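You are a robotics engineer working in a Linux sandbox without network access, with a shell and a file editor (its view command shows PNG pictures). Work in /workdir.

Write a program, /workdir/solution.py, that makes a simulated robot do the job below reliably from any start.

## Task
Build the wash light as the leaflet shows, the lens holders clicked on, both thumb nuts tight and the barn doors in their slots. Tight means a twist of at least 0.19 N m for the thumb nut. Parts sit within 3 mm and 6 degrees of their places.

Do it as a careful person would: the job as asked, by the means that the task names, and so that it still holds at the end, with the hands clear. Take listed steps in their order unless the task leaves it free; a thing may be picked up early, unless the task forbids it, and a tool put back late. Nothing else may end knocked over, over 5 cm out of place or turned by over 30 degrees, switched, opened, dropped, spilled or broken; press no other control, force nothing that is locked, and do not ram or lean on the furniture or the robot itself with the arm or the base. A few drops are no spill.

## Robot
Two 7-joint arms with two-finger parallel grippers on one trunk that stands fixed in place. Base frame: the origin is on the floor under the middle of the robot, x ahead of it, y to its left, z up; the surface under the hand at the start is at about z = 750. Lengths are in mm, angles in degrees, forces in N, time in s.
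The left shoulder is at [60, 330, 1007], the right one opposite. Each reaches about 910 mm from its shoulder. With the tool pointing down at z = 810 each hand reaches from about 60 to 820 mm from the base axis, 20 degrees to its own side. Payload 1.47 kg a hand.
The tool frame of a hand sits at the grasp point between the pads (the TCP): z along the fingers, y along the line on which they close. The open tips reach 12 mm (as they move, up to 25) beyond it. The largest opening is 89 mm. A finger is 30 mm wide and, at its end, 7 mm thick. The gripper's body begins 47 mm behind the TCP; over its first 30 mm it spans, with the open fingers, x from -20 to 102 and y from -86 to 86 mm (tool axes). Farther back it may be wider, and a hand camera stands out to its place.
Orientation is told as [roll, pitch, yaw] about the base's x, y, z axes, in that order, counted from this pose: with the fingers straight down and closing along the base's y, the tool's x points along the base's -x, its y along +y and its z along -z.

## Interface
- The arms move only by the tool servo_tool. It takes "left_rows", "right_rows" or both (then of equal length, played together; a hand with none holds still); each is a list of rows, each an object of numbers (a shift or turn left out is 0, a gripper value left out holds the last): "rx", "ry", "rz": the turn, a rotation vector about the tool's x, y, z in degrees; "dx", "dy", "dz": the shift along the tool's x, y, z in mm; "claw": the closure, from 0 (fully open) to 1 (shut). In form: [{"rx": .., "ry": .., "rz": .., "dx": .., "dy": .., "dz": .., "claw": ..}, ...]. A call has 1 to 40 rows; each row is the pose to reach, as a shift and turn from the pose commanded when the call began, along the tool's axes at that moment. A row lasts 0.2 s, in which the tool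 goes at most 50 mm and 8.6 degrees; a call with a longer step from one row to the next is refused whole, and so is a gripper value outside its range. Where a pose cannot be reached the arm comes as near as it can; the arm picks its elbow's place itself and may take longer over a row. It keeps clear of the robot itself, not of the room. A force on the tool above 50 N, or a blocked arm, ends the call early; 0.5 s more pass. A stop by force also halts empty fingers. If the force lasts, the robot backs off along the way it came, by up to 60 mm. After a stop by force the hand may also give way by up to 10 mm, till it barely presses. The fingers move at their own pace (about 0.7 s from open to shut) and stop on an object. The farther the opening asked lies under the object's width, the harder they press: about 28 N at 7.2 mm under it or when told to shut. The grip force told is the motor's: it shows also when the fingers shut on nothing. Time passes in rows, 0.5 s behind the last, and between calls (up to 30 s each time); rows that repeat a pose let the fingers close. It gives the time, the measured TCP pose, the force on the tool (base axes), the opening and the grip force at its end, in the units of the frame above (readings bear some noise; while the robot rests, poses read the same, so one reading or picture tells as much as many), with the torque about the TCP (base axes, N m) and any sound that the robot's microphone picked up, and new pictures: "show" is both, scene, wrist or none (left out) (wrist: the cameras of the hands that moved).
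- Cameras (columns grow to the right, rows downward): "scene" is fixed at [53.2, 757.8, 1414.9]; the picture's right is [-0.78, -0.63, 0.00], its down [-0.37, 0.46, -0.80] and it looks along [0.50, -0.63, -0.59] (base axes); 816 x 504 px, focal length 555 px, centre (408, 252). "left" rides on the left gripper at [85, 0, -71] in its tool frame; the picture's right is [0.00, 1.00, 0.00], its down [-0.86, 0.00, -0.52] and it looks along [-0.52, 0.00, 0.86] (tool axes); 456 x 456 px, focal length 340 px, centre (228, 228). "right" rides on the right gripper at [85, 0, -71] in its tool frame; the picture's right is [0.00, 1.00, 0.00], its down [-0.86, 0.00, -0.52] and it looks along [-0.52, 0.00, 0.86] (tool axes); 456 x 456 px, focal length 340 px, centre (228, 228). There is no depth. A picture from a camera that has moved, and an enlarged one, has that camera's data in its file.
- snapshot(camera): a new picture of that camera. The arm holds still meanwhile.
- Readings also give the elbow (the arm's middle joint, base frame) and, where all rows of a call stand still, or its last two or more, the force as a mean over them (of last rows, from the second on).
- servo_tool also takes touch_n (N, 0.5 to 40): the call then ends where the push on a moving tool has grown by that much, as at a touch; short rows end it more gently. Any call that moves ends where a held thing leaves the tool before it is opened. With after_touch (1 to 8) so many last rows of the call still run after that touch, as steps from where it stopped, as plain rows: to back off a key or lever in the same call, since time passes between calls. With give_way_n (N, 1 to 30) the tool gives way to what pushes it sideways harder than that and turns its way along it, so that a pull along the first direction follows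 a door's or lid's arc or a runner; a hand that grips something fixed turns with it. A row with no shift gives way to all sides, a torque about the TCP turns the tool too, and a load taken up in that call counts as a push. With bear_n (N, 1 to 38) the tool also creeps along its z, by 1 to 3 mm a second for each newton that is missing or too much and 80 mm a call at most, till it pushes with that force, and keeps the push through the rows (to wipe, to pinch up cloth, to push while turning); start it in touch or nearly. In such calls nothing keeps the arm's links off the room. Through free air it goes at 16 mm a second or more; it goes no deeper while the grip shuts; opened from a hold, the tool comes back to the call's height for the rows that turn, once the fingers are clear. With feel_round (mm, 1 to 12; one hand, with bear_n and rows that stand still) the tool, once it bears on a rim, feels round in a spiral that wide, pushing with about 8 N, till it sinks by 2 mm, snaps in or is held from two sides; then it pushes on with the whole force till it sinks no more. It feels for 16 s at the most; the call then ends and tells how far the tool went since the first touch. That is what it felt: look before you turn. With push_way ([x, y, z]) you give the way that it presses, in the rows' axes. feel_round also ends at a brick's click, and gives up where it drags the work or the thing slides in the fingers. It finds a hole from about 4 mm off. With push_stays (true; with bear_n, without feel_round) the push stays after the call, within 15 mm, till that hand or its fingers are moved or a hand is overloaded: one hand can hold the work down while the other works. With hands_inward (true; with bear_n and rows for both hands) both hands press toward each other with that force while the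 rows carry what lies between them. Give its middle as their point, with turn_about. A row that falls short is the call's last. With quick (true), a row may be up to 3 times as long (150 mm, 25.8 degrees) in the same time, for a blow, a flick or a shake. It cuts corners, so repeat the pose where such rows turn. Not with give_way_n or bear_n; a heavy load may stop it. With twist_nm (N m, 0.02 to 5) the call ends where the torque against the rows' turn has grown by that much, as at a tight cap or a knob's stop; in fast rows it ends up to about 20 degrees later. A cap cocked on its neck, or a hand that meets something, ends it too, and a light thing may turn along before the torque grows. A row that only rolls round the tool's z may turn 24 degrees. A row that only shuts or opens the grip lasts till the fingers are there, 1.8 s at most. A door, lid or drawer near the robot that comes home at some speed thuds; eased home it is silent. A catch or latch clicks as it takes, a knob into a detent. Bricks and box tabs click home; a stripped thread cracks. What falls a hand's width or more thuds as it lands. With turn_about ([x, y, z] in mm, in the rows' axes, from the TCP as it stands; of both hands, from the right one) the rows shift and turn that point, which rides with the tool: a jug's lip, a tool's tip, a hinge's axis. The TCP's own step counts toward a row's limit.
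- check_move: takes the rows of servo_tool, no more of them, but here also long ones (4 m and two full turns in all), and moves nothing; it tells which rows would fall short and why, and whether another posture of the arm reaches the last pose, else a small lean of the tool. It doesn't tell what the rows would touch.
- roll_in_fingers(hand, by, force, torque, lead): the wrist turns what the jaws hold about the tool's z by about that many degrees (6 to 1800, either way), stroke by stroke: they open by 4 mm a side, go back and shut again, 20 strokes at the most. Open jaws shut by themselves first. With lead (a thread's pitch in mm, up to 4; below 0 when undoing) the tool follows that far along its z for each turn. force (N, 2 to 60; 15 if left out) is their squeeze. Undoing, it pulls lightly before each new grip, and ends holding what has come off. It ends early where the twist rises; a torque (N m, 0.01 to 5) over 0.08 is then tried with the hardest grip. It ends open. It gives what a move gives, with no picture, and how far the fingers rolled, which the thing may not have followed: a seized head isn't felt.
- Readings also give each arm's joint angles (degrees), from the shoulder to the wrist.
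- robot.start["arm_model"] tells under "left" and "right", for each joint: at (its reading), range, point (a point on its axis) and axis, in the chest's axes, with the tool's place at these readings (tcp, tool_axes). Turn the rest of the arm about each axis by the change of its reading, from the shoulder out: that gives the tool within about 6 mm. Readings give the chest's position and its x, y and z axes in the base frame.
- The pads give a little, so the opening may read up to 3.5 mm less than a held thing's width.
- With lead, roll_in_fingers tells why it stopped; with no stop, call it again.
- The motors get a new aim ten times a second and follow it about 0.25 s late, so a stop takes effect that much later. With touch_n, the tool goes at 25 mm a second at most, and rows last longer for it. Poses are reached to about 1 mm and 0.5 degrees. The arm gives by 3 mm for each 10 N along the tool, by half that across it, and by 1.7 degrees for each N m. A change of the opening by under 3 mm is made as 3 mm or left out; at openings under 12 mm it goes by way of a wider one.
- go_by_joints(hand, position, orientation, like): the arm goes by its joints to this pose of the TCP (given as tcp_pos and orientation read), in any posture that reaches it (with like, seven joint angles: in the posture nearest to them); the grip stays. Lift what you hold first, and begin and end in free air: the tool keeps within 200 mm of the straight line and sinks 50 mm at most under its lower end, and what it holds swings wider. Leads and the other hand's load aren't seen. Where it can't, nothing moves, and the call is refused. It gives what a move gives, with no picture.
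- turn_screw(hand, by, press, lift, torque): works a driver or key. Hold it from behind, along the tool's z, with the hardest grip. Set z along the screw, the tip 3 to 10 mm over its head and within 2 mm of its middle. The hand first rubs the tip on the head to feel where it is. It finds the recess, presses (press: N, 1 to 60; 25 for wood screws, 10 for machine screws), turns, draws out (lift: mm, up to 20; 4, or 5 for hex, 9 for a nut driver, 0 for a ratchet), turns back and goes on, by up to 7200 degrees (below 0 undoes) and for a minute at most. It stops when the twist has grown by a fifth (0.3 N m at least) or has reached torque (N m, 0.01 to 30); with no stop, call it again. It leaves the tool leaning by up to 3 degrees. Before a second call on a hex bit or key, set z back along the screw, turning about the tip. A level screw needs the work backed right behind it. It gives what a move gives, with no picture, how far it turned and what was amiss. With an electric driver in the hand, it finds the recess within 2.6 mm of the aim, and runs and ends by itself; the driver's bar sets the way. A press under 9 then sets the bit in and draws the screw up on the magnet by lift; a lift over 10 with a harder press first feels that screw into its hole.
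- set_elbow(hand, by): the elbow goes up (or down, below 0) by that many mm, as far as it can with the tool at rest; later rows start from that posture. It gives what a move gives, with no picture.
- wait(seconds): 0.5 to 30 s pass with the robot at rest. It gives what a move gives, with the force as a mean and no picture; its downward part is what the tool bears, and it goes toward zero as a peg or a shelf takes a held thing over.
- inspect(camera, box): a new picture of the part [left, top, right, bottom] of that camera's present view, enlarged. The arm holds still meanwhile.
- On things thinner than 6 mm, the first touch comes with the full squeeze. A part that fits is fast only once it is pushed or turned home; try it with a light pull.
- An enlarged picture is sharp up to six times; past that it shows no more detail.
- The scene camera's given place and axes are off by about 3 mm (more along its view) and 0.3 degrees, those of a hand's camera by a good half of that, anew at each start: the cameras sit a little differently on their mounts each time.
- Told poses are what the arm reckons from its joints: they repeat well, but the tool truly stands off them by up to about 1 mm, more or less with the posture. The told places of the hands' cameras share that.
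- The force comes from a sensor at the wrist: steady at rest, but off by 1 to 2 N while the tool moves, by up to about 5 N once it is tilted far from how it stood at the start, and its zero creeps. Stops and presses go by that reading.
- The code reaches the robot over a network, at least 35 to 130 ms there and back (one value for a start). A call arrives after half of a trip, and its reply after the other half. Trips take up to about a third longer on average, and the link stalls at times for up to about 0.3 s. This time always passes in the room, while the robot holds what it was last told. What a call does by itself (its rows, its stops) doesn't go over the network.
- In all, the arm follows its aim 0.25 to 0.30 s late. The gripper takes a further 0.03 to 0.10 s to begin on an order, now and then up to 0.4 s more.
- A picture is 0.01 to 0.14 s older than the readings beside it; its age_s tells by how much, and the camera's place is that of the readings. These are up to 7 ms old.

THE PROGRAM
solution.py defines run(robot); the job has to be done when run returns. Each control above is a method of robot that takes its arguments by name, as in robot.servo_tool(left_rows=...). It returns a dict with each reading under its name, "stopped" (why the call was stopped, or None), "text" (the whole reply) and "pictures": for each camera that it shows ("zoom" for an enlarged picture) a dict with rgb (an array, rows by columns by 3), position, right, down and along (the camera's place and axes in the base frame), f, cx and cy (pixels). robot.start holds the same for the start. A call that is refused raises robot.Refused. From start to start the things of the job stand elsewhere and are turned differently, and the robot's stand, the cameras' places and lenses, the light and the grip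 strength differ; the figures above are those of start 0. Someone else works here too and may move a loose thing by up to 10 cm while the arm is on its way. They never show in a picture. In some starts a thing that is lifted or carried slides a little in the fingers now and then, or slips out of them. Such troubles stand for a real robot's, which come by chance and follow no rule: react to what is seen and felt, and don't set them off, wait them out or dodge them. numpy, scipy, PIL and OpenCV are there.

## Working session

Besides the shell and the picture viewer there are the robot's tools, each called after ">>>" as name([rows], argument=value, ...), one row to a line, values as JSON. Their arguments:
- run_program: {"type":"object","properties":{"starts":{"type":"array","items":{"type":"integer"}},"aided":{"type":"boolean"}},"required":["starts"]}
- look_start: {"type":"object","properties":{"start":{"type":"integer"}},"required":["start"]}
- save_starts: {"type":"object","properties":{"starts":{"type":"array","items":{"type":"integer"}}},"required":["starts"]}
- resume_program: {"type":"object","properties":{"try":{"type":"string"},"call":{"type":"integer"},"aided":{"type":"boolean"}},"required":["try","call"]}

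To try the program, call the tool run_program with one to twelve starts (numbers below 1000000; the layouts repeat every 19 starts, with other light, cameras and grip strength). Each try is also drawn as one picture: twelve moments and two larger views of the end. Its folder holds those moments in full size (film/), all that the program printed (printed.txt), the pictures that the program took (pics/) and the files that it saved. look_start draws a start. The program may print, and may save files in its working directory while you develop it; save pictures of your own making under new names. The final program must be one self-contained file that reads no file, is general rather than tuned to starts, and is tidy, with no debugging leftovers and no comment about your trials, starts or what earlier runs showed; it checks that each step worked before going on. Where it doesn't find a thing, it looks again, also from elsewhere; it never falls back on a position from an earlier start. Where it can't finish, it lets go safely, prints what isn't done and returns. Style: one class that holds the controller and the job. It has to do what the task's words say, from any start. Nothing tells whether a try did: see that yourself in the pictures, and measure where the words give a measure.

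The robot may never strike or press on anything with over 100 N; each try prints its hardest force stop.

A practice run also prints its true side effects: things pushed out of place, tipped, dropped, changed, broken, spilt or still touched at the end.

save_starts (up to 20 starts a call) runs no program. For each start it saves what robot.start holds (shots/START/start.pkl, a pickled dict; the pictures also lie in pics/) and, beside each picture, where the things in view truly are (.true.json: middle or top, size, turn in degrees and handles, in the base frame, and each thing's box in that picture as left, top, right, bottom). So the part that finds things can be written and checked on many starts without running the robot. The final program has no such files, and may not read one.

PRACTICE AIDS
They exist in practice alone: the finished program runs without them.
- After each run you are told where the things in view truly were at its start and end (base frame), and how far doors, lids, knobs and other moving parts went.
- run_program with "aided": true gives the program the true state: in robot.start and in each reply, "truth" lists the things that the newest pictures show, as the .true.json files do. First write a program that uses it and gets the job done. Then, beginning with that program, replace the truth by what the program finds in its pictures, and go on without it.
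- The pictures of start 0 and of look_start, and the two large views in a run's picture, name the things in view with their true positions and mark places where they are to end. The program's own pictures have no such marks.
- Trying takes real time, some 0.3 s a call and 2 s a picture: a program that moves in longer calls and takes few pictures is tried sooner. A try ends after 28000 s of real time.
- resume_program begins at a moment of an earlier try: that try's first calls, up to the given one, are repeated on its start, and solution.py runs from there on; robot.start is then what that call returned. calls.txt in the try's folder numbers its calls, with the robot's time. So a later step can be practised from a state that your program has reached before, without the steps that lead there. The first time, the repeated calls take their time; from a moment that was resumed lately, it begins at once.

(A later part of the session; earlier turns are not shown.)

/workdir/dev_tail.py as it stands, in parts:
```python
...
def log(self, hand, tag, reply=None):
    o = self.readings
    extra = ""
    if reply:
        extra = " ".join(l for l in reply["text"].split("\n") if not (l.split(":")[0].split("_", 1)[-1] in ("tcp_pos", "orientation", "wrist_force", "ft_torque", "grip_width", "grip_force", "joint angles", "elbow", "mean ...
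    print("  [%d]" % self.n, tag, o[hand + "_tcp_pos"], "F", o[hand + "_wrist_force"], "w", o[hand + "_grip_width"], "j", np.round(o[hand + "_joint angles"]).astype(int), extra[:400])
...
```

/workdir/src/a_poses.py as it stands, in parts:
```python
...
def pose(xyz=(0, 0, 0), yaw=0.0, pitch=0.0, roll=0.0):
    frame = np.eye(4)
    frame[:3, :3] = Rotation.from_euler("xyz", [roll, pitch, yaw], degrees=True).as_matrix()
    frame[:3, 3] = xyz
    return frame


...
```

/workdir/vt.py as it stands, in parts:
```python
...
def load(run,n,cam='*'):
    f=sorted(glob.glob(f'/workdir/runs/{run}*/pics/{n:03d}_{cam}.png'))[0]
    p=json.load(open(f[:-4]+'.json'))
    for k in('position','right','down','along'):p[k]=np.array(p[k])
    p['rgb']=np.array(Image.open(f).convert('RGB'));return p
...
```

>>> run_program(starts=[19,27,20,22], aided=true)

```text
start 19: the program ran to its end; ended at 1040 s after 326 calls; force stops 0; side effects: none; picture: runs/014_start19/film.png
truly, at the start (base frame, mm): wash light housing middle [483.0, 92.0, 800.0], turned -85.0 degrees; frosted lens middle [355.0, 81.0, 758.0], turned -22.0 degrees; frosted lens middle [397.0, -218.0, 758.0], turned 162.0 degrees; frosted lens middle [670.0, 52.0, 758.0], turned 176.0 degrees; frosted lens middle [454.0, -59.0, 758.0], turned -159.0 degrees; front cover middle [601.0, 320.0, 774.0], turned 94.0 degrees; cover spacer middle [429.0, -125.0, 765.0], turned -96.0 degrees; cover spacer middle [376.0, -158.0, 765.0], turned -136.0 degrees; long barn door middle [685.0, -187.0, 800.0], turned -68.0 degrees; long barn door middle [648.0, -202.0, 800.0], turned -68.0 degrees; short barn door middle [610.0, -217.0, 800.0], turned -68.0 degrees; short barn door middle [573.0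, -232.0, 800.0], turned -68.0 degrees; lens holder middle [719.0, 335.0, 760.0], turned -72.0 degrees; lens holder middle [499.0, 466.0, 760.0], turned -122.0 degrees; lens holder middle [394.0, 269.0, 760.0], turned 105.0 degrees; lens holder middle [383.0, 430.0, 760.0], turned -67.0 degrees
truly, at the end (base frame, mm): wash light housing middle [483.0, 92.0, 800.0], turned -85.0 degrees; frosted lens middle [446.0, 60.0, 827.0], turned -90.0 degrees; frosted lens middle [504.0, 65.0, 827.0], turned -43.0 degrees; frosted lens middle [498.0, 123.0, 827.0], turned -118.0 degrees; frosted lens middle [441.0, 117.0, 827.0], turned -19.0 degrees; front cover middle [473.0, 91.0, 829.0], turned 95.0 degrees; long barn door middle [530.0, 96.0, 875.0], turned -85.0 degrees; long barn door middle [414.0, 86.0, 875.0], turned 95.0 degrees; short barn door middle [480.0, 7.0, 875.0], turned -175.0 degrees; short barn door middle [465.0, 177.0, 875.0], turned -174.0 degrees; thumb nut middle [467.0, 151.0, 849.0], turned -62.0 degrees; thumb nut middle [478.0, 31.0, 849.0], turned 71.0 degrees; door holder middle [628.0, -210.0, 763.0], turned -68.0 degrees; leaflet middle [839.0, 73.0, 883.0], turned -91.0 degrees
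g barn door right [ 649. -202.] 0 180 0
  rack [-0.   0.8 -0.5 -0. ] 0.98 224
  [285] grip [648.5, -201.1, 843.4] F [-0.9, 0.0, -0.4] w 2.1 j [ 22  33 -12  92   8  55  75] 
  work [-0.44 -0.02 -0.11  0.06] 0.92 580 [0.04 0.03 0.09 0.04]
  [292] down -1.2 off [-0.  -0.3] [414.3, 86.0, 918.3] F [0.2, 0.3, -0.7] w 2.1 j [ 31  18  21 104  -8  60 -41] 
  [293] bear [414.4, 86.0, 918.3] F [0.4, 0.1, -0.2] w 2.1 j [ 31  18  21 104  -8  60 -41] 
  end -1.2
  work [ 0.08 -0.1   0.02 -0.02] 0.94 685 [0.04 0.03 0.09 0.04]
mark 15 call 296 t 968.1
15 long barn door right [ 686. -186.] 0 0 0
  rack [-1.3 -5.6 -5.2  0.1] 0.99 296
  [300] grip [684.6, -190.6, 838.6] F [1.0, 0.0, -0.5] w 2.1 j [  3  41  13  80 -10  60 -94] 
  work [ 0.16  0.01 -0.08  0.01] 0.94 578 [0.04 0.03 0.09 0.04]
  [306] down 5.4 off [0.2 1. ] [531.4, 97.3, 925.2] F [0.6, 0.3, -0.3] w 2.1 j [ 31  36  17  74 -10  71 -48] 
   [307] servo_tool stopped=stopped in row 10 (right hand): it sank and bears again, or is held from two sides; the commanded pose is now the measured one heard=None
  [307] bear [532.7, 91.9, 913.3] F [-0.6, -0.2, 0.2] w 2.1 j [ 30  37  17  76 -10  70 -49] the right tool went since the first touch: [1.2, -5.4, -11.8] stopped in row 10 (right hand): it sank and bears again, or is held from two sides; the commanded pose is now the measured one
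  [308] bear [532.5, 92.0, 913.3] F [-0.3, -0.2, 1.8] w 2.1 j [ 30  37  17  76 -10  70 -48] 
  end -6.5
  work [ 0.25 -0.01 -0.12 -0.06] 0.94 486 [0.04 0.05 0.12 0.05]
mark 16 call 311 t 1004.0
16 short barn door right [ 611. -222.] 0 0 180
  rack [ 0.8  1.1 -0.1 -0.1] 0.98 334
  [315] grip [610.8, -220.2, 838.8] F [0.2, -0.1, -0.1] w 2.1 j [ -1  26  13 105  -8  50 -96] 
  work [-0.28 -0.34 -0.13  0.02] 0.92 426 [0.06 0.04 0.13 0.05]
  [321] down 5.3 off [-0.7 -0.1] [481.7, 6.0, 925.2] F [0.5, 0.2, -0.3] w 2.1 j [ 29  16  10 105  -4  60  35] 
   [322] servo_tool stopped=stopped in row 10 (right hand): it sank and bears again, or is held from two sides; the commanded pose is now the measured one heard=None
  [322] bear [476.9, 7.3, 913.2] F [0.7, -0.4, -0.5] w 2.1 j [ 30  16  11 105  -5  60  37] the right tool went since the first touch: [-5.1, 1.0, -11.9] stopped in row 10 (right hand): it sank and bears again, or is held from two sides; the commanded pose is now the measured one
  [323] bear [476.9, 7.3, 913.2] F [0.1, -0.2, 2.0] w 2.1 j [ 30  16  10 105  -5  60  37] 
  end -6.7
  work [ 0.24  0.29 -0.    0.01] 0.94 453 [0.05 0.04 0.14 0.05]

start 27: the program ran to its end; ended at 209 s after 91 calls; force stops 0; side effects: none; picture: runs/014_start27/film.png
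truly, at the start (base frame, mm): wash light housing middle [565.0, -62.0, 800.0], turned 90.0 degrees; frosted lens middle [442.0, -364.0, 758.0], turned -148.0 degrees; frosted lens middle [459.0, -206.0, 758.0], turned -101.0 degrees; frosted lens middle [309.0, 110.0, 758.0], turned -156.0 degrees; frosted lens middle [372.0, -121.0, 758.0], turned 176.0 degrees; front cover middle [592.0, 280.0, 774.0], turned 104.0 degrees; cover spacer middle [328.0, -28.0, 765.0], turned -44.0 degrees; cover spacer middle [409.0, -52.0, 765.0], turned -5.0 degrees; long barn door middle [639.0, -291.0, 800.0], turned -89.0 degrees; long barn door middle [599.0, -292.0, 800.0], turned -89.0 degrees; short barn door middle [557.0, -292.0, 800.0], turned -89.0 degrees; short barn door middle [517.0, -293.0, 800.0], turned -89.0 degrees; lens holder middle [269.0, 242.0, 760.0], turned -45.0 degrees; lens holder middle [439.0, 273.0, 760.0], turned -90.0 degrees; lens holder middle [563.0, 98.0, 760.0], turned -70.0 degrees; lens holder middle [425.0, 147.0, 760.0], turned 28.0 degrees
truly, at the end (base frame, mm): wash light housing middle [565.0, -62.0, 800.0], turned 90.0 degrees; frosted lens middle [442.0, -364.0, 758.0], turned -148.0 degrees; frosted lens middle [459.0, -206.0, 758.0], turned -101.0 degrees; frosted lens middle [309.0, 110.0, 758.0], turned -156.0 degrees; front cover middle [592.0, 280.0, 774.0], turned 104.0 degrees; cover spacer middle [328.0, -28.0, 765.0], turned -44.0 degrees; cover spacer middle [409.0, -52.0, 765.0], turned -5.0 degrees; long barn door middle [639.0, -291.0, 800.0], turned -89.0 degrees; long barn door middle [599.0, -292.0, 800.0], turned -89.0 degrees; short barn door middle [557.0, -292.0, 800.0], turned -89.0 degrees; short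 barn door middle [517.0, -293.0, 800.0], turned -89.0 degrees; lens holder middle [605.0, -91.0, 816.0], turned -45.0 degrees; lens holder middle [439.0, 273.0, 760.0], turned -90.0 degrees; lens holder middle [547.0, -91.0, 816.0], turned -158.0 degrees; lens holder middle [437.0, 206.0, 760.0], turned 24.0 degrees; thumb nut middle [279.0, 1.0, 760.0], turned 178.0 degrees
, ('lens', 441, -365), ('lens', 459, -207), ('lens', 371, -120), ('spacer', 329, -28), ('spacer', 410, -52), ('mb nut', 333, 305), ('mb nut', 280, 2)]
mark 0 call 48 t 115.7
0 lens holder right [269. 242.] 0 255 165
  straighten [6.2, -41.1, -37.3, 132.0, -23.8, 83.1, -90.8] [-42.4, -30.5, -1.9, 133.2, -1.1, 77.0, -114.1]
  spot [-0.5 -0.5] 0.95 94
  [56] grip [268.1, 241.8, 781.4] F [-0.2, 0.0, -0.2] w 36.0 j [ 42  46  36  90 -32  54  13] 
  held [-0.05  0.15 -0.85 -0.11 -0.    0.  ] 1.0 87
  held [ 0.1   0.   -0.13 -0.07 -0.    0.  ] 1.0 87
  work [0.31 0.88 0.27 0.11] 1.0 175 [0.04 0.07 0.09 0.06]
  [63] down 1.4 off [ 0.3 -0.2] [605.6, -91.4, 838.6] F [-0.1, 0.1, 0.3] w 36.0 j [ -4  38  35  93 -25  58 -37] 
   [64] servo_tool stopped=None heard=snap
  [64] bear [604.8, -90.9, 831.3] F [-0.9, -0.2, 17.6] w 36.0 j [ -5  38  35  95 -25  55 -36] heard: snap
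  [65] bear [604.9, -90.9, 831.3] F [-0.4, 0.6, 2.6] w 36.0 j [ -4  38  35  95 -25  55 -36] 
  end -5.9
  work [-0.11 -0.17  0.18 -0.03] 0.99 334 [0.03 0.06 0.08 0.05]
mark 1 call 68 t 164.9
1 lens holder right [563.  98.] 0 255 75
  straighten [-5.4, 33.8, 36.3, 93.2, -22.4, 60.1, -37.8] [22.9, 24.0, 0.9, 84.9, -0.3, 70.8, -51.3]
  spot [-0.4 -0.9] 0.98 97
  [74] grip [562.9, 97.2, 780.8] F [0.0, 0.3, -0.5] w 35.6 j [ 37  50   5  75  -4  56 -32] 
  held [-0.15  0.07 -0.56 -0.04  0.    0.  ] 0.71 60
  held [ 0.16  0.03 -0.26 -0.07  0.    0.  ] 1.0 83
  work [ 0.06 -0.27 -0.2  -0.06] 0.98 317 [0.03 0.03 0.06 0.04]
  [80] down 1.0 off [-0.2 -0.3] [546.8, -90.8, 837.7] F [0.1, 0.2, -0.1] w 35.6 j [ 38  23 -13 109   7  48  36] 
   [81] servo_tool stopped=None heard=snap
  [81] bear [547.8, -91.4, 831.4] F [0.1, -0.1, 17.2] w 35.6 j [ 38  24 -13 110   7  47  36] heard: snap
  [82] bear [547.8, -91.4, 831.4] F [0.6, 0.4, 3.2] w 35.6 j [ 38  24 -13 110   7  47  36] 
  end -5.3
  work [0.08 0.04 0.15 0.02] 0.93 418 [0.03 0.03 0.07 0.04]
mark 2 call 85 t 197.6
2 lens holder right [425. 147.] 0 165 0
  spot [-0.8 -0.7] 1.0 99
  [89] grip [424.0, 147.5, 781.3] F [0.0, 0.0, -0.5] w 0.0 j [56 38 -4 95  4 47 65] 
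Traceback (most recent call last):
  File "solution.py", line 1132, in run
    EXPERIMENT(w)
    ~~~~~~~~~~^^^
  File "solution.py", line 1137, in EXPERIMENT
    w.build()
    ~~~~~~~^^
  File "solution.py", line 1074, in build
    self.fetch(choice)
    ~~~~~~~~~~^^^^^^^^
  File "solution.py", line 959, in fetch
    raise Setback("the fingers did not get it")
<run_path>.Setback: the fingers did not get it

start 20: the program ran to its end; ended at 131 s after 53 calls; force stops 0; side effects: none; picture: runs/014_start20/film.png
truly, at the start (base frame, mm): wash light housing middle [421.0, 57.0, 800.0], turned -87.0 degrees; frosted lens middle [244.0, -38.0, 758.0], turned 17.0 degrees; frosted lens middle [267.0, -203.0, 758.0], turned -45.0 degrees; frosted lens middle [466.0, -87.0, 758.0], turned 100.0 degrees; frosted lens middle [351.0, -91.0, 758.0], turned 133.0 degrees; front cover middle [561.0, 381.0, 774.0], turned 1.0 degrees; cover spacer middle [323.0, 196.0, 765.0], turned -83.0 degrees; cover spacer middle [489.0, 226.0, 765.0], turned -146.0 degrees; long barn door middle [567.0, -247.0, 800.0], turned -93.0 degrees; long barn door middle [527.0, -245.0, 800.0], turned -93.0 degrees; short barn door middle [486.0, -243.0, 800.0], turned -93.0 degrees; short barn door middle [446.0, -240.0, 800.0], turned -93.0 degrees; lens holder middle [253.0, 87.0, 760.0], turned 163.0 degrees; lens holder middle [396.0, 314.0, 760.0], turned -171.0 degrees; lens holder middle [260.0, 303.0, 760.0], turned -57.0 degrees; lens holder middle [568.0, 106.0, 760.0], turned -85.0 degrees
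truly, at the end (base frame, mm): wash light housing middle [421.0, 57.0, 800.0], turned -87.0 degrees; front cover middle [561.0, 381.0, 774.0], turned 1.0 degrees; cover spacer middle [323.0, 196.0, 765.0], turned -83.0 degrees; cover spacer middle [489.0, 226.0, 765.0], turned -146.0 degrees; long barn door middle [567.0, -247.0, 800.0], turned -93.0 degrees; long barn door middle [527.0, -245.0, 800.0], turned -93.0 degrees; short barn door middle [486.0, -243.0, 800.0], turned -93.0 degrees; short barn door middle [446.0, -240.0, 800.0], turned -93.0 degrees; lens holder middle [253.0, 87.0, 760.0], turned 163.0 degrees; lens holder middle [422.0, 375.0, 760.0], turned 180.0 degrees; lens holder middle [260.0, 303.0, 760.0], turned -57.0 degrees; lens holder middle [568.0, 106.0, 760.0], turned -85.0 degrees; thumb nut middle [538.0, -121.0, 760.0], turned 89.0 degrees
  straighten [15.1, -45.9, -42.4, 131.2, -28.8, 86.5, -85.4] [-42.9, -30.1, -1.8, 132.9, -0.6, 77.2, -114.5]
  straighten [9.9, 14.8, 41.0, 107.8, -11.1, 61.7, -122.0] [45.0, 9.9, 2.5, 104.3, -0.5, 66.1, -129.6]
calib right [ 1.82  1.97 -0.31  0.06  1.5  -0.72 -0.68 -0.02  0.06  0.29] 1.0
calib left [ 1.31  1.82 -0.03  0.05  1.79  1.74  0.33 -0.04  0.    0.05] 1.0
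stock [('n door', 450, -241), ('n door', 490, -243), ('n door', 530, -245), ('n door', 570, -247), ('cover', 561, 381), ('holder', 259, 303), ('holder', 252, 88), ('holder', 396, 314), ('holder', 568, 106), ('lens', 269, -203), ('lens', 246, -37), ('lens', 466, -87), ('lens', 351, -91), ('spacer', 323, 197), ('spacer', 488, 226), ('mb nut', 242, -95), ('mb nut', 540, -119)]
mark 0 call 47 t 115.2
0 lens holder left [396. 314.] 0 270 195
  spot [-0.1 -0.2] 0.9 89
  [51] grip [395.3, 314.1, 780.3] F [-0.1, 0.2, 0.0] w 0.0 j [ 20  -2 -18 156  -2  26  94] 
Traceback (most recent call last):
  File "solution.py", line 1132, in run
    EXPERIMENT(w)
    ~~~~~~~~~~^^^
  File "solution.py", line 1137, in EXPERIMENT
    w.build()
    ~~~~~~~^^
  File "solution.py", line 1074, in build
    self.fetch(choice)
    ~~~~~~~~~~^^^^^^^^
  File "solution.py", line 959, in fetch
    raise Setback("the fingers did not get it")
<run_path>.Setback: the fingers did not get it

start 22: the program ran to its end; ended at 872 s after 322 calls; force stops 0; side effects: none; picture: runs/014_start22/film.png
truly, at the start (base frame, mm): wash light housing middle [561.0, 84.0, 800.0], turned -93.0 degrees; frosted lens middle [494.0, -88.0, 758.0], turned 164.0 degrees; frosted lens middle [350.0, -127.0, 758.0], turned 79.0 degrees; frosted lens middle [599.0, -97.0, 758.0], turned -132.0 degrees; frosted lens middle [728.0, -32.0, 758.0], turned -175.0 degrees; front cover middle [661.0, 417.0, 774.0], turned -115.0 degrees; cover spacer middle [450.0, 38.0, 765.0], turned 162.0 degrees; cover spacer middle [489.0, 353.0, 765.0], turned 174.0 degrees; long barn door middle [643.0, -249.0, 800.0], turned -110.0 degrees; long barn door middle [606.0, -235.0, 800.0], turned -110.0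 degrees; short barn door middle [567.0, -221.0, 800.0], turned -110.0 degrees; short barn door middle [529.0, -208.0, 800.0], turned -110.0 degrees; lens holder middle [549.0, 251.0, 760.0], turned -156.0 degrees; lens holder middle [470.0, 269.0, 760.0], turned -11.0 degrees; lens holder middle [686.0, 123.0, 760.0], turned -133.0 degrees; lens holder middle [687.0, 188.0, 760.0], turned 152.0 degrees
truly, at the end (base frame, mm): wash light housing middle [561.0, 84.0, 800.0], turned -93.0 degrees; frosted lens middle [577.0, 54.0, 827.0], turned -169.0 degrees; frosted lens middle [520.0, 57.0, 827.0], turned 136.0 degrees; frosted lens middle [523.0, 115.0, 827.0], turned -180.0 degrees; frosted lens middle [580.0, 111.0, 827.0], turned 152.0 degrees; front cover middle [549.0, 84.0, 829.0], turned -93.0 degrees; long barn door middle [492.0, 87.0, 875.0], turned -93.0 degrees; long barn door middle [607.0, 81.0, 875.0], turned -93.0 degrees; short barn door middle [544.0, -2.0, 875.0], turned 177.0 degrees; short barn door middle [554.0, 170.0, 875.0], turned 177.0 degrees; thumb nut middle [553.0, 144.0, 852.0], turned -40.0 degrees; thumb nut middle [546.0, 24.0, 849.0], turned -116.0 degrees; door holder middle [584.0, -228.0, 763.0], turned -110.0 degrees; leaflet middle [909.0, 93.0, 883.0], turned -99.0 degrees
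r is held from two sides; the commanded pose is now the measured one heard=None
  [288] bear [606.0, 76.4, 914.8] F [-0.6, -0.9, 0.2] w 2.0 j [ 30  42   8  68   1  66 -52] the right tool went since the first touch: [-1.3, -1.0, -10.8] stopped in row 10 (right hand): it sank and bears again, or is held from two sides; the commanded pose is now the measured one
  [289] bear [606.0, 76.4, 914.7] F [-0.9, -0.5, 2.2] w 2.0 j [ 30  42   8  68   1  66 -52] 
  end -5.2
  work [-0.1  -0.11  0.25 -0.04] 0.92 588 [0.04 0.05 0.1  0.04]
mark 15 call 292 t 803.0
15 long barn door right [ 642. -250.] 0 0 0
  rack [-2.9 -0.8 -2.2 -0.4] 0.99 300
  [296] grip [639.0, -251.0, 838.3] F [1.0, -0.8, -0.1] w 2.0 j [  8  30   0  99   0  52 -62] 
  work [-0.29 -0.45 -0.93  0.08] 0.92 478 [0.04 0.05 0.1  0.05]
  [302] down 5.5 off [-0.8  0.2] [490.5, 87.7, 924.8] F [-1.1, -0.2, 0.4] w 2.0 j [ 36  27  10  88  -5  65 -39] 
   [303] servo_tool stopped=stopped in row 10 (right hand): it sank and bears again, or is held from two sides; the commanded pose is now the measured one heard=None
  [303] bear [491.5, 82.7, 912.7] F [-1.2, -0.1, -0.1] w 2.0 j [ 35  28  11  89  -5  64 -40] the right tool went since the first touch: [0.7, -5.3, -11.7] stopped in row 10 (right hand): it sank and bears again, or is held from two sides; the commanded pose is now the measured one
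  [304] bear [491.5, 82.8, 912.7] F [-0.9, -0.2, 0.8] w 2.0 j [ 35  28  11  89  -5  64 -40] 
  end -6.6
  work [ 0.32 -0.08 -0.13 -0.05] 0.88 458 [0.04 0.06 0.12 0.05]
mark 16 call 307 t 837.9
16 short barn door right [ 564. -224.] 0 0 180
  rack [ 0.5 -0.6 -0.  -0.2] 0.97 331
  [311] grip [563.7, -223.7, 837.2] F [-2.3, 0.2, 0.9] w 2.0 j [ 12  18   0 117   0  45 -58] 
  work [ 0.11 -0.09  0.31  0.07] 0.91 419 [0.06 0.05 0.14 0.05]
  [317] down 5.5 off [-0.5  0.4] [544.6, -1.9, 923.9] F [-1.0, -0.3, 0.7] w 2.0 j [36 24 -3 92  1 64 37] 
   [318] servo_tool stopped=stopped in row 10 (right hand): it sank and bears again, or is held from two sides; the commanded pose is now the measured one heard=None
  [318] bear [539.4, -0.6, 911.8] F [-1.3, -0.3, 0.4] w 2.0 j [36 24 -2 94  1 62 37] the right tool went since the first touch: [-4.9, 1.0, -11.9] stopped in row 10 (right hand): it sank and bears again, or is held from two sides; the commanded pose is now the measured one
  [319] bear [539.6, -0.7, 911.8] F [-1.2, -0.3, 2.4] w 2.0 j [36 24 -2 94  1 62 37] 
  end -6.6
  work [-0.06  0.12 -0.21 -0.02] 0.91 447 [0.05 0.05 0.15 0.05]
```

```bash
cd /workdir; sed -n '/^mark 4 /,/^mark 15/p' runs/014_start19/printed.txt | cut -c1-420 | grep -v straighten
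```

```text
mark 4 call 113 t 254.2
4 lens left [667.  58.] 0 45 195
  spot [ 3.  -4.4] 0.92 78
  [119] grip [669.8, 53.5, 781.9] F [0.0, -0.4, 0.0] w 35.9 j [  23   52    2   70   -2   58 -109] 
  held [-0.3  -0.18 -0.33 -0.1  -0.   -0.  ] 0.88 90
  held [ 0.25 -0.18 -0.05 -0.11 -0.   -0.  ] 0.82 83
  work [-0.39  0.28  0.14 -0.09] 0.93 367 [0.04 0.04 0.09 0.04]
  [125] down 3.7 off [-0.2 -0.3] [498.8, 122.8, 855.2] F [-0.6, 0.3, 0.2] w 35.9 j [ 33  12  -8 122   3  46 -47] 
   [126] servo_tool stopped=stopped in row 10 (left hand): it sank and bears again, or is held from two sides; the commanded pose is now the measured one heard=None
  [126] bear [497.2, 123.7, 850.0] F [0.1, 0.3, 0.8] w 35.9 j [ 34  11  -8 125   1  43 -44] the left tool went since the first touch: [-1.7, 0.8, -5.1] stopped in row 10 (left hand): it sank and bears again, or is held from two sides; the commanded pose is now the measured one
  [127] bear [497.5, 123.4, 850.0] F [0.3, -0.5, 2.5] w 35.9 j [ 34  11  -8 125   1  43 -44] 
  end -1.5
  work [-0.08  0.03 -0.01  0.11] 0.88 406 [0.04 0.05 0.1  0.05]
mark 5 call 130 t 289.8
5 lens left [ 396. -219.] 0 105 345
  spot [1.6 1.9] 0.96 82
  [134] grip [397.8, -216.7, 781.6] F [-0.2, -0.5, 0.0] w 35.3 j [ 56  46   3  81  -2  53 -15] 
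  held [-0.34 -0.28 -0.19 -0.05  0.   -0.  ] 0.87 85
  held [ 0.33 -0.02 -0.23 -0.1   0.    0.  ] 0.87 84
  work [ 0.07 -0.37 -0.12  0.04] 0.91 306 [0.04 0.05 0.1  0.06]
  [141] down -0.9 off [-0.4 -0. ] [504.3, 65.0, 850.1] F [-0.3, 0.0, 1.9] w 35.3 j [ 58  20 -29 115  12  48 103] 
  [142] bear [504.3, 64.9, 850.1] F [0.2, -0.7, 2.4] w 35.3 j [ 58  19 -29 115  12  48 103] 
  end -0.9
  work [-0.13 -0.12  0.06  0.06] 0.89 362 [0.04 0.05 0.1  0.06]
mark 6 call 145 t 319.5
6 lens left [455. -58.] 0 60 285
  spot [-0.5  0.5] 0.96 82
  [150] grip [453.9, -58.7, 782.0] F [0.0, -0.4, -0.2] w 35.7 j [ 42  30   3 108  -2  42 -74] 
  held [ 0.13 -0.19 -0.35 -0.11  0.    0.  ] 0.9 91
  held [ 0.17 -0.09 -0.   -0.03  0.    0.  ] 0.82 83
  work [-0.08  0.21  0.22 -0.1 ] 0.95 381 [0.03 0.03 0.07 0.04]
  [156] down -0.9 off [0.6 0.2] [440.6, 118.1, 850.9] F [0.4, -0.8, -0.2] w 35.7 j [ 41   3 -12 134   0  42  49] 
  [157] bear [441.0, 117.8, 850.4] F [0.1, -0.5, 0.4] w 35.7 j [ 41   4 -12 134   0  42  49] 
  end -1.4
  work [-0.35  0.09 -0.1  -0.01] 0.94 408 [0.03 0.04 0.08 0.04]
mark 7 call 160 t 350.2
7 lens right [357.  81.] 0 345 0
  spot [-1.1 -0.3] 0.95 81
  [167] grip [355.2, 80.6, 781.9] F [0.1, -0.2, 0.4] w 35.7 j [ 18  29  38 119 -26  40 -93] 
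  held [ 0.13 -0.04 -0.72 -0.16 -0.   -0.  ] 0.89 90
  held [ 0.2  -0.08 -0.03 -0.11 -0.   -0.  ] 0.85 85
  work [ 0.41 -0.67  0.09  0.2 ] 0.94 273 [0.03 0.05 0.1  0.05]
  [174] down 3.5 off [0.2 0.1] [446.2, 59.2, 854.8] F [0.3, -0.2, -0.3] w 35.7 j [ 19  24  29 108 -14  51 -40] 
  [175] bear [446.2, 58.4, 850.0] F [-4.5, 4.6, 7.0] w 35.7 j [ 18  24  29 109 -14  49 -42] the right tool went since the first touch: [-0.1, -1.1, 0.0]
  [176] bear [445.9, 58.6, 850.2] F [-1.7, 0.2, 2.5] w 35.7 j [ 19  24  29 109 -15  50 -42] 
  end -1.1
  work [-0.31 -0.14  0.05  0.04] 0.96 347 [0.04 0.06 0.1  0.04]
mark 8 call 179 t 404.2
8 spacer left [ 377. -158.] 0 105 150
  spot [0.  0.3] 0.99 80
  [185] grip [376.2, -157.0, 795.5] F [-0.1, -0.8, -0.2] w 16.0 j [ 27  39  35  99 -28  51   0] 
  held [-0.23 -0.5   0.3  -0.11  0.   -0.  ] 0.98 53
  held [ 0.06 -0.03 -0.24  0.08  0.   -0.  ] 0.94 51
  work [ 0.54  0.66 -0.24 -0.13] 0.9 274 [0.05 0.06 0.14 0.06]
  [191] down 12.2 off [0.1 0.2] [467.2, 151.6, 863.7] F [-0.4, -0.7, -0.5] w 16.0 j [-20   6  44 130  -6  46 -87] 
  [192] bear [467.3, 151.3, 859.0] F [-0.6, -0.3, -0.2] w 16.0 j [-20   6  44 131  -6  46 -86] 
  end 7.5
  work [0.02 0.1  0.18 0.03] 0.89 256 [0.05 0.06 0.13 0.06]
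mark 9 call 195 t 445.7
9 spacer left [ 429. -125.] 0 60 330
  spot [-0.   0.3] 1.0 81
  [201] grip [429.9, -125.0, 795.4] F [0.1, -0.9, -0.2] w 16.0 j [ 42  34  10 100  -8  46 -64] 
  held [-0.03  0.09  0.45 -0.08 -0.   -0.  ] 1.0 50
  held [-0.09 -0.07  0.23 -0.04 -0.   -0.  ] 1.0 52
  work [-0.12  0.14  0.04  0.01] 0.86 265 [0.05 0.06 0.14 0.06]
  [208] down 11.6 off [0.  0.1] [477.8, 31.9, 863.8] F [-0.1, -0.6, -0.1] w 16.0 j [ 53  16 -19 115   7  50  96] 
  [209] bear [477.6, 32.0, 859.4] F [-0.3, -0.5, 0.1] w 16.0 j [ 53  16 -19 116   7  49  96] 
  end 7.2
  work [-0.03 -0.36  0.15 -0.  ] 0.83 240 [0.05 0.06 0.14 0.06]
mark 10 call 212 t 480.6
10 cover left [601. 321.] 0 330 330
  work [-0.    0.23 -0.18 -0.09] 0.9 398 [0.04 0.04 0.09 0.04]
  spot [0.1 0.  0.2 0.1] 0.96 645
  [218] grip [599.8, 320.9, 811.6] F [-0.8, -1.2, 0.9] w 19.5 j [ 26  28 -27 111  17  46  53] 
  held [-0.25 -0.11  0.29  0.04  0.03 -0.05] 0.89 562
  held [-0.02 -0.04 -0.   -0.03 -0.   -0.04] 0.86 541
  [224] down 0.6 off [ 0.1 -0.2] [472.2, 91.5, 866.4] F [0.0, -0.6, -2.4] w 19.5 j [ 48   9 -18 124   4  47  92] 
  [225] bear [472.5, 91.3, 866.2] F [-0.2, -0.6, -0.3] w 19.5 j [ 48   9 -18 124   4  47  92] 
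  end 0.4
  work [ 0.04 -0.45  0.55  0.25] 0.88 530 [0.03 0.03 0.06 0.03]
mark 11 call 228 t 510.4
11 thumb nut left [395. -76.] 0 15 165
  spot [0.3 0.3] 0.85 73
  [233] grip [394.8, -75.7, 787.4] F [-0.2, -0.6, 0.2] w 26.0 j [  41   26   10  115   -7   40 -110] 
  held [-0.45 -0.15  0.79  0.09  0.   -0.  ] 0.87 85
  held [-0.56  0.1   0.88  0.1  -0.   -0.  ] 0.88 88
  work [ 0.09  0.25 -0.01 -0.06] 0.94 372 [0.03 0.05 0.07 0.04]
  [239] down 9.0 off [ 0.4 -0.3] [466.8, 150.3, 886.7] F [-0.1, 0.0, -0.4] w 26.0 j [ 25   1  -1 130  -1  49 -75] 
  [240] roll 5.7 [467.4, 151.5, 883.4] F [0.1, -0.6, -0.1] w 39.9 j [  13    1   10  130    0   48 -156] fingers rolled: 980.0 strokes: 6
  [241] roll 3.2 [466.1, 151.6, 881.0] F [-0.1, -0.9, -0.2] w 39.7 j [  10    2   13  130    0   49 -147] fingers rolled: 890.0 strokes: 6
   [242] roll_in_fingers stopped=the twist at the wrist rose to the torque asked for heard=None
  [242] roll 2.6 [467.0, 152.4, 880.3] F [0.2, -1.0, -0.4] w 38.4 j [ 14   2  10 130   0  48  93] fingers rolled: 407.0 strokes: 6 stopped: the twist at the wrist rose to the torque asked for
  end 2.6
  work [-0.11  0.32 -0.03  0.02] 0.82 506 [0.04 0.06 0.09 0.04]
mark 12 call 245 t 718.7
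12 thumb nut left [294.  32.] 0 15 330
  spot [ 0.  -0.3] 0.89 75
  [250] grip [293.8, 31.4, 788.0] F [-0.3, -0.4, -0.2] w 26.0 j [  37    3   15  148   -2   29 -112] 
  held [-0.65 -0.16  0.62  0.09  0.   -0.  ] 0.89 87
  held [-0.45  0.22  0.76  0.11 -0.   -0.  ] 0.85 86
  work [0.   0.02 0.   0.01] 0.92 372 [0.04 0.04 0.07 0.04]
  [257] down 4.6 off [1.3 0.2] [478.0, 31.9, 882.6] F [-0.5, -1.0, 0.3] w 26.0 j [ 32  14   3 114   0  53 101] 
  [258] roll 2.2 [477.7, 32.0, 880.2] F [-0.3, -0.9, -0.3] w 38.9 j [  -2   18   40  114  -14   54 -176] fingers rolled: 1190.0 strokes: 7
  [259] roll 0.2 [478.1, 31.5, 878.2] F [-0.3, -1.3, -0.5] w 38.9 j [   0   18   38  114  -14   54 -156] fingers rolled: 880.0 strokes: 6
   [260] roll_in_fingers stopped=the twist at the wrist rose to the torque asked for heard=None
  [260] roll 0.1 [478.1, 31.6, 878.1] F [-0.1, -1.1, -0.2] w 39.7 j [  4  17  34 114 -12  53 -55] fingers rolled: 133.0 strokes: 3 stopped: the twist at the wrist rose to the torque asked for
  end 0.1
  work [ 0.65 -0.4   0.05  0.07] 0.86 497 [0.04 0.06 0.09 0.04]
mark 13 call 263 t 899.0
13 short barn door right [ 576. -231.] 0 0 180
  rack [-1.1 -0.7 -0.5 -0.1] 0.95 179
  [270] grip [574.4, -232.5, 843.6] F [-1.4, -1.0, -0.5] w 2.1 j [  1  19  10 114  -4  47 -99] 
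  work [0.07 0.16 0.69 0.09] 0.92 548 [0.05 0.04 0.11 0.05]
  [277] down -1.1 off [0.4 0.9] [464.2, 176.4, 918.4] F [0.0, 0.6, -0.8] w 2.1 j [47 38  7 71 -5 71 48] 
  [278] bear [464.2, 176.6, 918.2] F [0.0, -0.3, 1.7] w 2.1 j [47 38  7 71 -5 71 48] 
  end -1.3
  work [-0.23 -0.15 -0.12  0.03] 0.94 620 [0.05 0.05 0.12 0.04]
mark 14 call 281 t 937.5
14 long barn door right [ 649. -202.] 0 180 0
  rack [-0.   0.8 -0.5 -0. ] 0.98 224
  [285] grip [648.5, -201.1, 843.4] F [-0.9, 0.0, -0.4] w 2.1 j [ 22  33 -12  92   8  55  75] 
  work [-0.44 -0.02 -0.11  0.06] 0.92 580 [0.04 0.03 0.09 0.04]
  [292] down -1.2 off [-0.  -0.3] [414.3, 86.0, 918.3] F [0.2, 0.3, -0.7] w 2.1 j [ 31  18  21 104  -8  60 -41] 
  [293] bear [414.4, 86.0, 918.3] F [0.4, 0.1, -0.2] w 2.1 j [ 31  18  21 104  -8  60 -41] 
  end -1.2
  work [ 0.08 -0.1   0.02 -0.02] 0.94 685 [0.04 0.03 0.09 0.04]
mark 15 call 296 t 968.1
```

View /workdir/runs/014_start19/film.png

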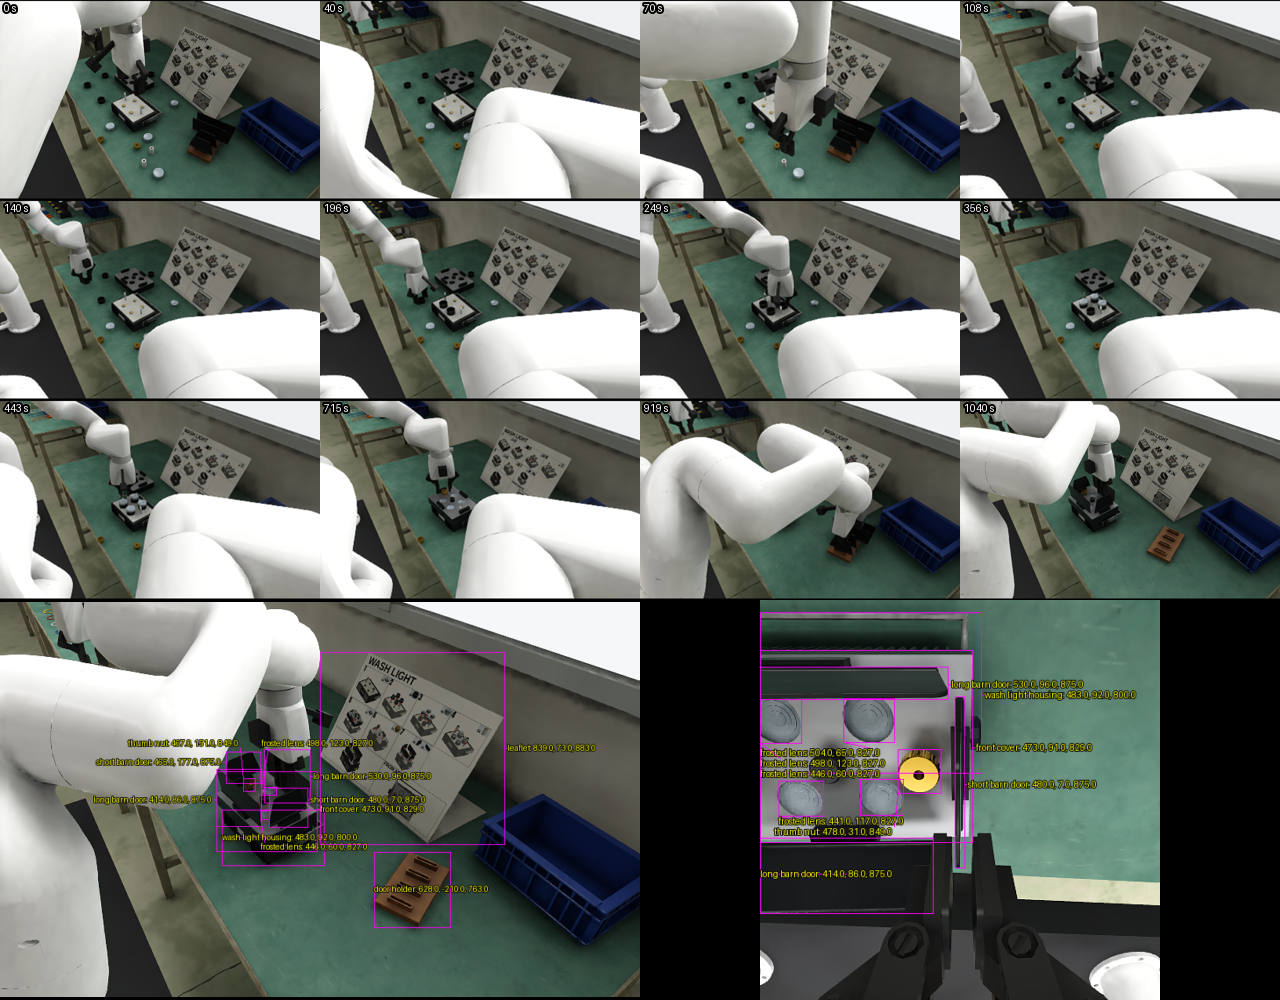

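```bash
cd /workdir; sed -n '/^mark 10 /,/^mark 15/p' runs/014_start22/printed.txt | cut -c1-330 | grep -v straighten; python3 - <<'E'
import pickle
for d in ('19','22'):
  L=pickle.load(open('runs/014_start%s/log.pkl'%d,'rb'))
  for n,c,a,r in L:
    if c=='roll_in_fingers':
        h=a['hand'];print(n,r['clock'],r[h+'_ft_torque'],[ (t['centre'],t['yaw']) for t in r.get('truth',[]) if t['name']=='thumb nut'])
print([l for l in L if l[1]=='roll_in_fingers'][-1][3]['text'])
E
grep -c straighten runs/014_start*/printed.txt; ls runs/014_start19/film
```

```text
mark 10 call 205 t 429.7
10 cover left [660. 416.] 0 195 195
  work [-0.1   0.19  0.37 -0.04] 0.92 420 [0.03 0.04 0.09 0.04]
  spot [ 0.3 -0.   0.4 -0.1] 0.93 651
  [213] grip [660.4, 416.1, 811.2] F [-0.4, -0.1, 0.1] w 19.6 j [  -4   36   -5   93    3   51 -111] 
  held [ 0.2  -0.33  0.4  -0.04 -0.2  -0.05] 0.84 627
  held [ 0.   -0.   -0.07 -0.02  0.02 -0.02] 0.87 648
  [220] down 0.5 off [0.6 0.2] [548.9, 84.0, 866.1] F [0.0, 0.8, 1.3] w 19.6 j [ 26  21   1 107   0  52 -52] 
  [221] bear [548.5, 84.1, 866.1] F [0.5, 0.4, -0.5] w 19.6 j [ 26  21   1 107   0  52 -52] 
  end 0.5
  work [-0.45 -0.44  0.67  0.06] 0.91 598 [0.03 0.03 0.06 0.03]
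mark 11 call 224 t 464.7
11 thumb nut left [412. -20.] 0 60 345
  spot [-0.4  1.4] 0.87 75
  [228] grip [411.2, -18.7, 787.2] F [0.8, 0.9, -0.4] w 25.2 j [ 33  21  12 122  -7  37 -70] 
  held [-0.49 -0.32  0.68  0.09 -0.    0.  ] 0.9 83
  held [-0.46  0.13  0.57  0.17 -0.   -0.  ] 0.9 84
  work [-0.21  0.27 -0.25 -0.06] 0.95 396 [0.03 0.05 0.06 0.04]
  [235] down 4.4 off [-0.  1.] [545.7, 24.8, 881.7] F [0.2, 0.0, -0.3] w 25.2 j [ 44  25 -14 100   7  56 100] 
  [236] roll 2.4 [546.0, 24.3, 879.7] F [0.4, 0.6, -0.2] w 38.4 j [  -2   31   41   98  -23   59 -171] fingers rolled: 1190.0 strokes: 7
  [237] roll 1.1 [545.7, 24.4, 878.4] F [0.6, 0.7, -0.4] w 38.4 j [  -4   32   43   98  -24   60 -171] fingers rolled: 900.0 strokes: 6
   [238] roll_in_fingers stopped=the twist at the wrist rose to the torque asked for heard=None
  [238] roll 0.8 [545.6, 24.4, 878.1] F [0.4, 0.8, -0.7] w 38.8 j [ 16  26  19 100 -10  56 -39] fingers rolled: 86.0 strokes: 3 stopped: the twist at the wrist rose to the torque asked for
  end 0.8
  work [ 0.54 -0.62  0.2  -0.16] 0.8 474 [0.04 0.06 0.1  0.04]
mark 12 call 241 t 634.8
12 thumb nut left [418. 120.] 0 15 165
  spot [-0.3 -0.2] 0.89 76
  [245] grip [417.9, 120.3, 787.3] F [0.4, 0.7, -0.3] w 25.2 j [   4   10   25  140   -8   31 -129] 
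  held [-0.62 -0.3   0.3   0.06  0.   -0.  ] 0.88 79
  held [-0.59  0.08  0.74  0.14 -0.    0.  ] 0.9 83
  work [-0.22  0.01 -0.28 -0.03] 0.92 379 [0.03 0.05 0.07 0.04]
  [251] down 8.5 off [ 0.7 -0.1] [552.6, 143.4, 885.6] F [0.7, 0.5, -0.9] w 25.2 j [  3  17  20 110  -7  54 -83] 
  [252] roll 7.5 [552.6, 143.9, 884.6] F [0.3, 0.6, -0.2] w 38.8 j [ -12   20   36  110  -14   56 -175] fingers rolled: 1000.0 strokes: 7
   [253] roll_in_fingers stopped=the grip shut on nothing heard=None
  [253] roll 10.1 [552.5, 142.1, 887.2] F [0.6, 0.4, -0.2] w 0.0 j [ -12   20   36  110  -14   56 -175] fingers rolled: 0.0 strokes: 0 stopped: the grip shut on nothing
   [254] roll_in_fingers stopped=the jaws are shut, and hold nothing heard=None
  [254] roll 10.2 [552.5, 142.0, 887.3] F [0.2, 0.3, -0.3] w 0.0 j [ -12   20   36  110  -14   56 -175] fingers rolled: 0.0 strokes: 0 stopped: the jaws are shut, and hold nothing
   [255] roll_in_fingers stopped=the jaws are shut, and hold nothing heard=None
  [255] roll 10.2 [552.5, 142.0, 887.3] F [0.3, 0.5, -0.3] w 0.0 j [ -12   20   36  110  -14   56 -175] fingers rolled: 0.0 strokes: 0 stopped: the jaws are shut, and hold nothing
   [256] roll_in_fingers stopped=the jaws are shut, and hold nothing heard=None
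  [256] roll 10.2 [552.5, 142.0, 887.3] F [0.3, 0.4, -0.2] w 0.0 j [ -12   20   36  110  -14   56 -175] fingers rolled: 0.0 strokes: 0 stopped: the jaws are shut, and hold nothing
  end 10.2
  work [-0.22 -0.08  0.01  0.07] 0.84 537 [0.04 0.04 0.1  0.04]
mark 13 call 259 t 727.1
13 short barn door right [ 532. -211.] 16 0 180
  rack [-0.6  2.5 -0.2  0.3] 0.91 148
  [267] grip [527.7, -213.6, 843.6] F [-2.3, 0.2, 0.3] w 2.0 j [ 15   9  -5 131  26  35 -80] 
  work [-0.67  0.78 -0.22 -0.1 ] 0.88 506 [0.04 0.05 0.12 0.05]
  [273] down -0.3 off [-0.3  0.6] [547.4, 170.1, 918.1] F [-1.1, -0.2, 1.1] w 2.0 j [ 56  42 -10  69  -6  60  55] 
  [274] bear [547.4, 170.1, 918.2] F [-0.8, -0.2, 0.3] w 2.0 j [ 56  42 -10  69  -6  60  55] 
  end -0.2
  work [ 0.04 -0.11  0.09 -0.07] 0.89 545 [0.04 0.05 0.13 0.05]
mark 14 call 277 t 771.6
14 long barn door right [ 606. -235.] 8 0 0
  rack [-2.2 -1.1 -4.2  0.1] 0.91 206
  [281] grip [603.0, -239.2, 840.4] F [-1.2, -0.5, 0.3] w 2.0 j [  6  22   1 112  10  44 -70] 
  work [0.87 0.19 0.39 0.  ] 0.93 545 [0.04 0.04 0.09 0.04]
  [287] down 5.4 off [ 0.8 -0.4] [606.7, 77.7, 925.3] F [-1.1, -1.6, -0.2] w 2.0 j [ 30  43   8  64   1  69 -51] 
   [288] servo_tool stopped=stopped in row 10 (right hand): it sank and bears again, or is held from two sides; the commanded pose is now the measured one heard=None
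  [288] bear [606.0, 76.4, 914.8] F [-0.6, -0.9, 0.2] w 2.0 j [ 30  42   8  68   1  66 -52] the right tool went since the first touch: [-1.3, -1.0, -10.8] stopped in row 10 (right hand): it sank and bears again, or is held from two sides; the commanded pose is now the measured one
  [289] bear [606.0, 76.4, 914.7] F [-0.9, -0.5, 2.2] w 2.0 j [ 30  42   8  68   1  66 -52] 
  end -5.2
  work [-0.1  -0.11  0.25 -0.04] 0.92 588 [0.04 0.05 0.1  0.04]
mark 15 call 292 t 803.0
240 600.9 [0.09, 0.03, -0.01] []
241 660.8 [0.13, 0.01, -0.01] []
242 715.3 [0.13, 0.05, -0.01] []
258 812.7 [0.13, -0.03, -0.03] []
259 872.7 [0.18, -0.02, -0.02] []
260 895.6 [0.15, 0.01, -0.02] []
236 550.2 [-0.08, 0.03, 0.0] []
237 609.1 [-0.1, 0.07, 0.01] []
238 631.5 [-0.11, 0.05, -0.01] []
252 715.4 [-0.08, 0.03, 0.01] []
253 717.4 [-0.06, 0.08, 0.01] []
254 719.4 [-0.05, 0.03, 0.01] []
255 721.5 [-0.08, 0.03, 0.01] []
256 723.6 [-0.07, 0.04, 0.01] []
clock: 723.6
left_tcp_pos: [552.5, 142.0, 887.3]
left_orientation: [0.3, 0.8, -26.0]
left_wrist_force: [0.3, 0.4, -0.2]
left_mean force: [0.34, 0.42, -0.34]
left_ft_torque: [-0.07, 0.04, 0.01]
left_grip_width: 0.0
left_grip_force: 22.5
left_joint angles: [-11.6, 19.5, 35.8, 109.6, -14.0, 56.0, -175.3]
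left_elbow: [200.8, 328.0, 1269.1]
right_tcp_pos: [290.2, -560.3, 1040.4]
right_orientation: [0.0, 0.0, -110.0]
right_wrist_force: [-0.9, -0.1, -0.4]
right_mean force: [-0.89, -0.11, -0.45]
right_ft_torque: [0.0, -0.15, 0.0]
right_grip_width: 41.6
right_grip_force: 0.1
right_joint angles: [-11.2, -34.3, -25.9, 132.4, -14.5, 79.5, -100.3]
right_elbow: [-67.9, -328.1, 1276.1]
chest position: [-0.1, -0.0, 1007.0]
chest axes: [[1.0, 0.0, 0.0], [0.0, 1.0, 0.0], [0.0, 0.0, 1.0]]
fingers rolled: 0.0
strokes: 0
stopped: the jaws are shut, and hold nothing
runs/014_start19/printed.txt:10
runs/014_start20/printed.txt:2
runs/014_start22/printed.txt:7
runs/014_start27/printed.txt:4
00_0s.png
01_40s.png
02_70s.png
03_108s.png
04_140s.png
05_196s.png
06_249s.png
07_356s.png
08_443s.png
09_715s.png
10_919s.png
11_1040s.png
```

```bash
cd /workdir; cat > t6.py <<'E'
from off import *
import sys
for d in sorted(glob.glob('shots/*'),key=lambda d:int(d.split('/')[1]))[:8]:
    s=pickle.load(open(d+'/start.pkl','rb'))
    print(d,s['chest position'],s['arm_model']['left']['point'][0],s['left_tcp_pos'],[ (h,s['pictures'][h]['f']) for h in s['pictures']])
def fk(m,q):
    T=np.eye(4);T[:3,3]=m['tcp'];T[:3,:3]=np.array(m['tool_axes']).T
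    for p,a,q0,qi in reversed(list(zip(m['point'],m['axis'],m['at'],q))):
        R=np.eye(4);R[:3,:3]=Rotation.from_rotvec(np.array(a)*np.radians(qi-q0)).as_matrix();T=pose(p)@R@pose(-np.array(p))@T
    return T
for d in ('014_start19','014_start22'):
  L=pickle.load(open('runs/%s/log.pkl'%d,'rb'));rd={}
  for n,c,a,r in L:
    if c=='go_by_joints':
        h=a['hand'];m=L[0][3]['arm_model'][h];q0=np.array(rd[h+'_joint angles']);q1=np.array(r[h+'_joint angles'])
        P=np.array([fk(m,q0+(q1-q0)*s)[:3,3] for s in np.linspace(0,1,11)]);P-=P[0]
        print(n,h,round(r['clock']-rd['clock'],1),q0[:3],q1[:3],'dev',np.abs(P).max(0).round(),P[:,2].min().round())
    rd.update(r)
  print([t for n,c,a,r in L for t in r.get('truth',[]) if t['name']=='thumb nut'][-1])
E
python3 t6.py
```

```text
shots/0 [-0.0, -0.0, 1006.9] [60.0, 330.0, 0.0] [363.3, 146.6, 1099.9] [('scene', 554.9), ('right', 340.0), ('left', 340.0)]
shots/1 [0.1, 0.0, 1007.0] [60.0, 330.0, 0.0] [384.0, 77.9, 1094.3] [('scene', 679.5), ('right', 340.0), ('left', 340.0)]
shots/2 [0.0, -0.0, 1006.8] [60.0, 330.0, 0.0] [406.0, 222.3, 1042.0] [('scene', 578.5), ('right', 340.0), ('left', 340.0)]
shots/3 [0.1, -0.2, 1007.2] [60.0, 330.0, 0.0] [409.8, 215.6, 1083.4] [('scene', 692.4), ('right', 340.0), ('left', 340.0)]
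shots/4 [-0.0, 0.1, 1007.0] [60.0, 330.0, 0.0] [407.5, 220.0, 1037.8] [('scene', 462.7), ('right', 340.0), ('left', 340.0)]
shots/5 [0.1, -0.1, 1006.9] [60.0, 330.0, 0.0] [391.0, 26.1, 1092.0] [('scene', 692.4), ('right', 340.0), ('left', 340.0)]
shots/6 [0.1, -0.0, 1007.0] [60.0, 330.0, 0.0] [394.1, 243.4, 1089.7] [('scene', 481.4), ('right', 340.0), ('left', 340.0)]
shots/7 [0.1, 0.1, 1006.9] [60.0, 330.0, 0.0] [396.3, 239.9, 1080.3] [('scene', 457.0), ('right', 340.0), ('left', 340.0)]
2 left 1.3 [ 73.2 -36.  -41.9] [ 47.  -27.2 -24.3] dev [2. 1. 6.] 0.0
10 left 1.8 [ 45.2  25.3 -49.6] [ 7.8 18.3  0.5] dev [ 1.  5. 21.] -21.0
16 right 1.7 [  4.8 -40.  -36.6] [-42.8 -30.2  -1.7] dev [ 5.  4. 15.] 0.0
31 right 1.5 [16.6 28.3 38. ] [44.1 23.7  1.9] dev [ 3.  1. 11.] -11.0
39 right 1.4 [ 76.   28.5 -39.7] [52.2 23.6 -8.2] dev [1. 3. 9.] -9.0
115 left 1.5 [-4.6 10.9 38.3] [29.4  8.8  1.5] dev [1. 0. 4.] -4.0
162 right 1.8 [ 12.5 -43.6 -41.2] [-42.5 -30.   -2.1] dev [ 8.  6. 20.] -1.0
181 left 2.0 [ 20.2 -49.2 -44.4] [-42.3 -30.4  -1.8] dev [12.  9. 29.] -1.0
197 left 1.6 [-19.9  -6.   42.3] [23.  -4.4  0.9] dev [1. 0. 3.] -0.0
265 left 1.5 [ 2.4 10.6 35.8] [33.2  8.7  2.5] dev [1. 0. 4.] -4.0Traceback (most recent call last):
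  File "/workdir/t6.py", line 19, in <module>
    print([t for n,c,a,r in L for t in r.get('truth',[]) if t['name']=='thumb nut'][-1])
          ~~~~~~~~~~~~~~~~~~~~~~~~~~~~~~~~~~~~~~~~~~~~~~~~~~~~~~~~~~~~~~~~~~~~~~~~~^^^^
IndexError: list index out of range
```

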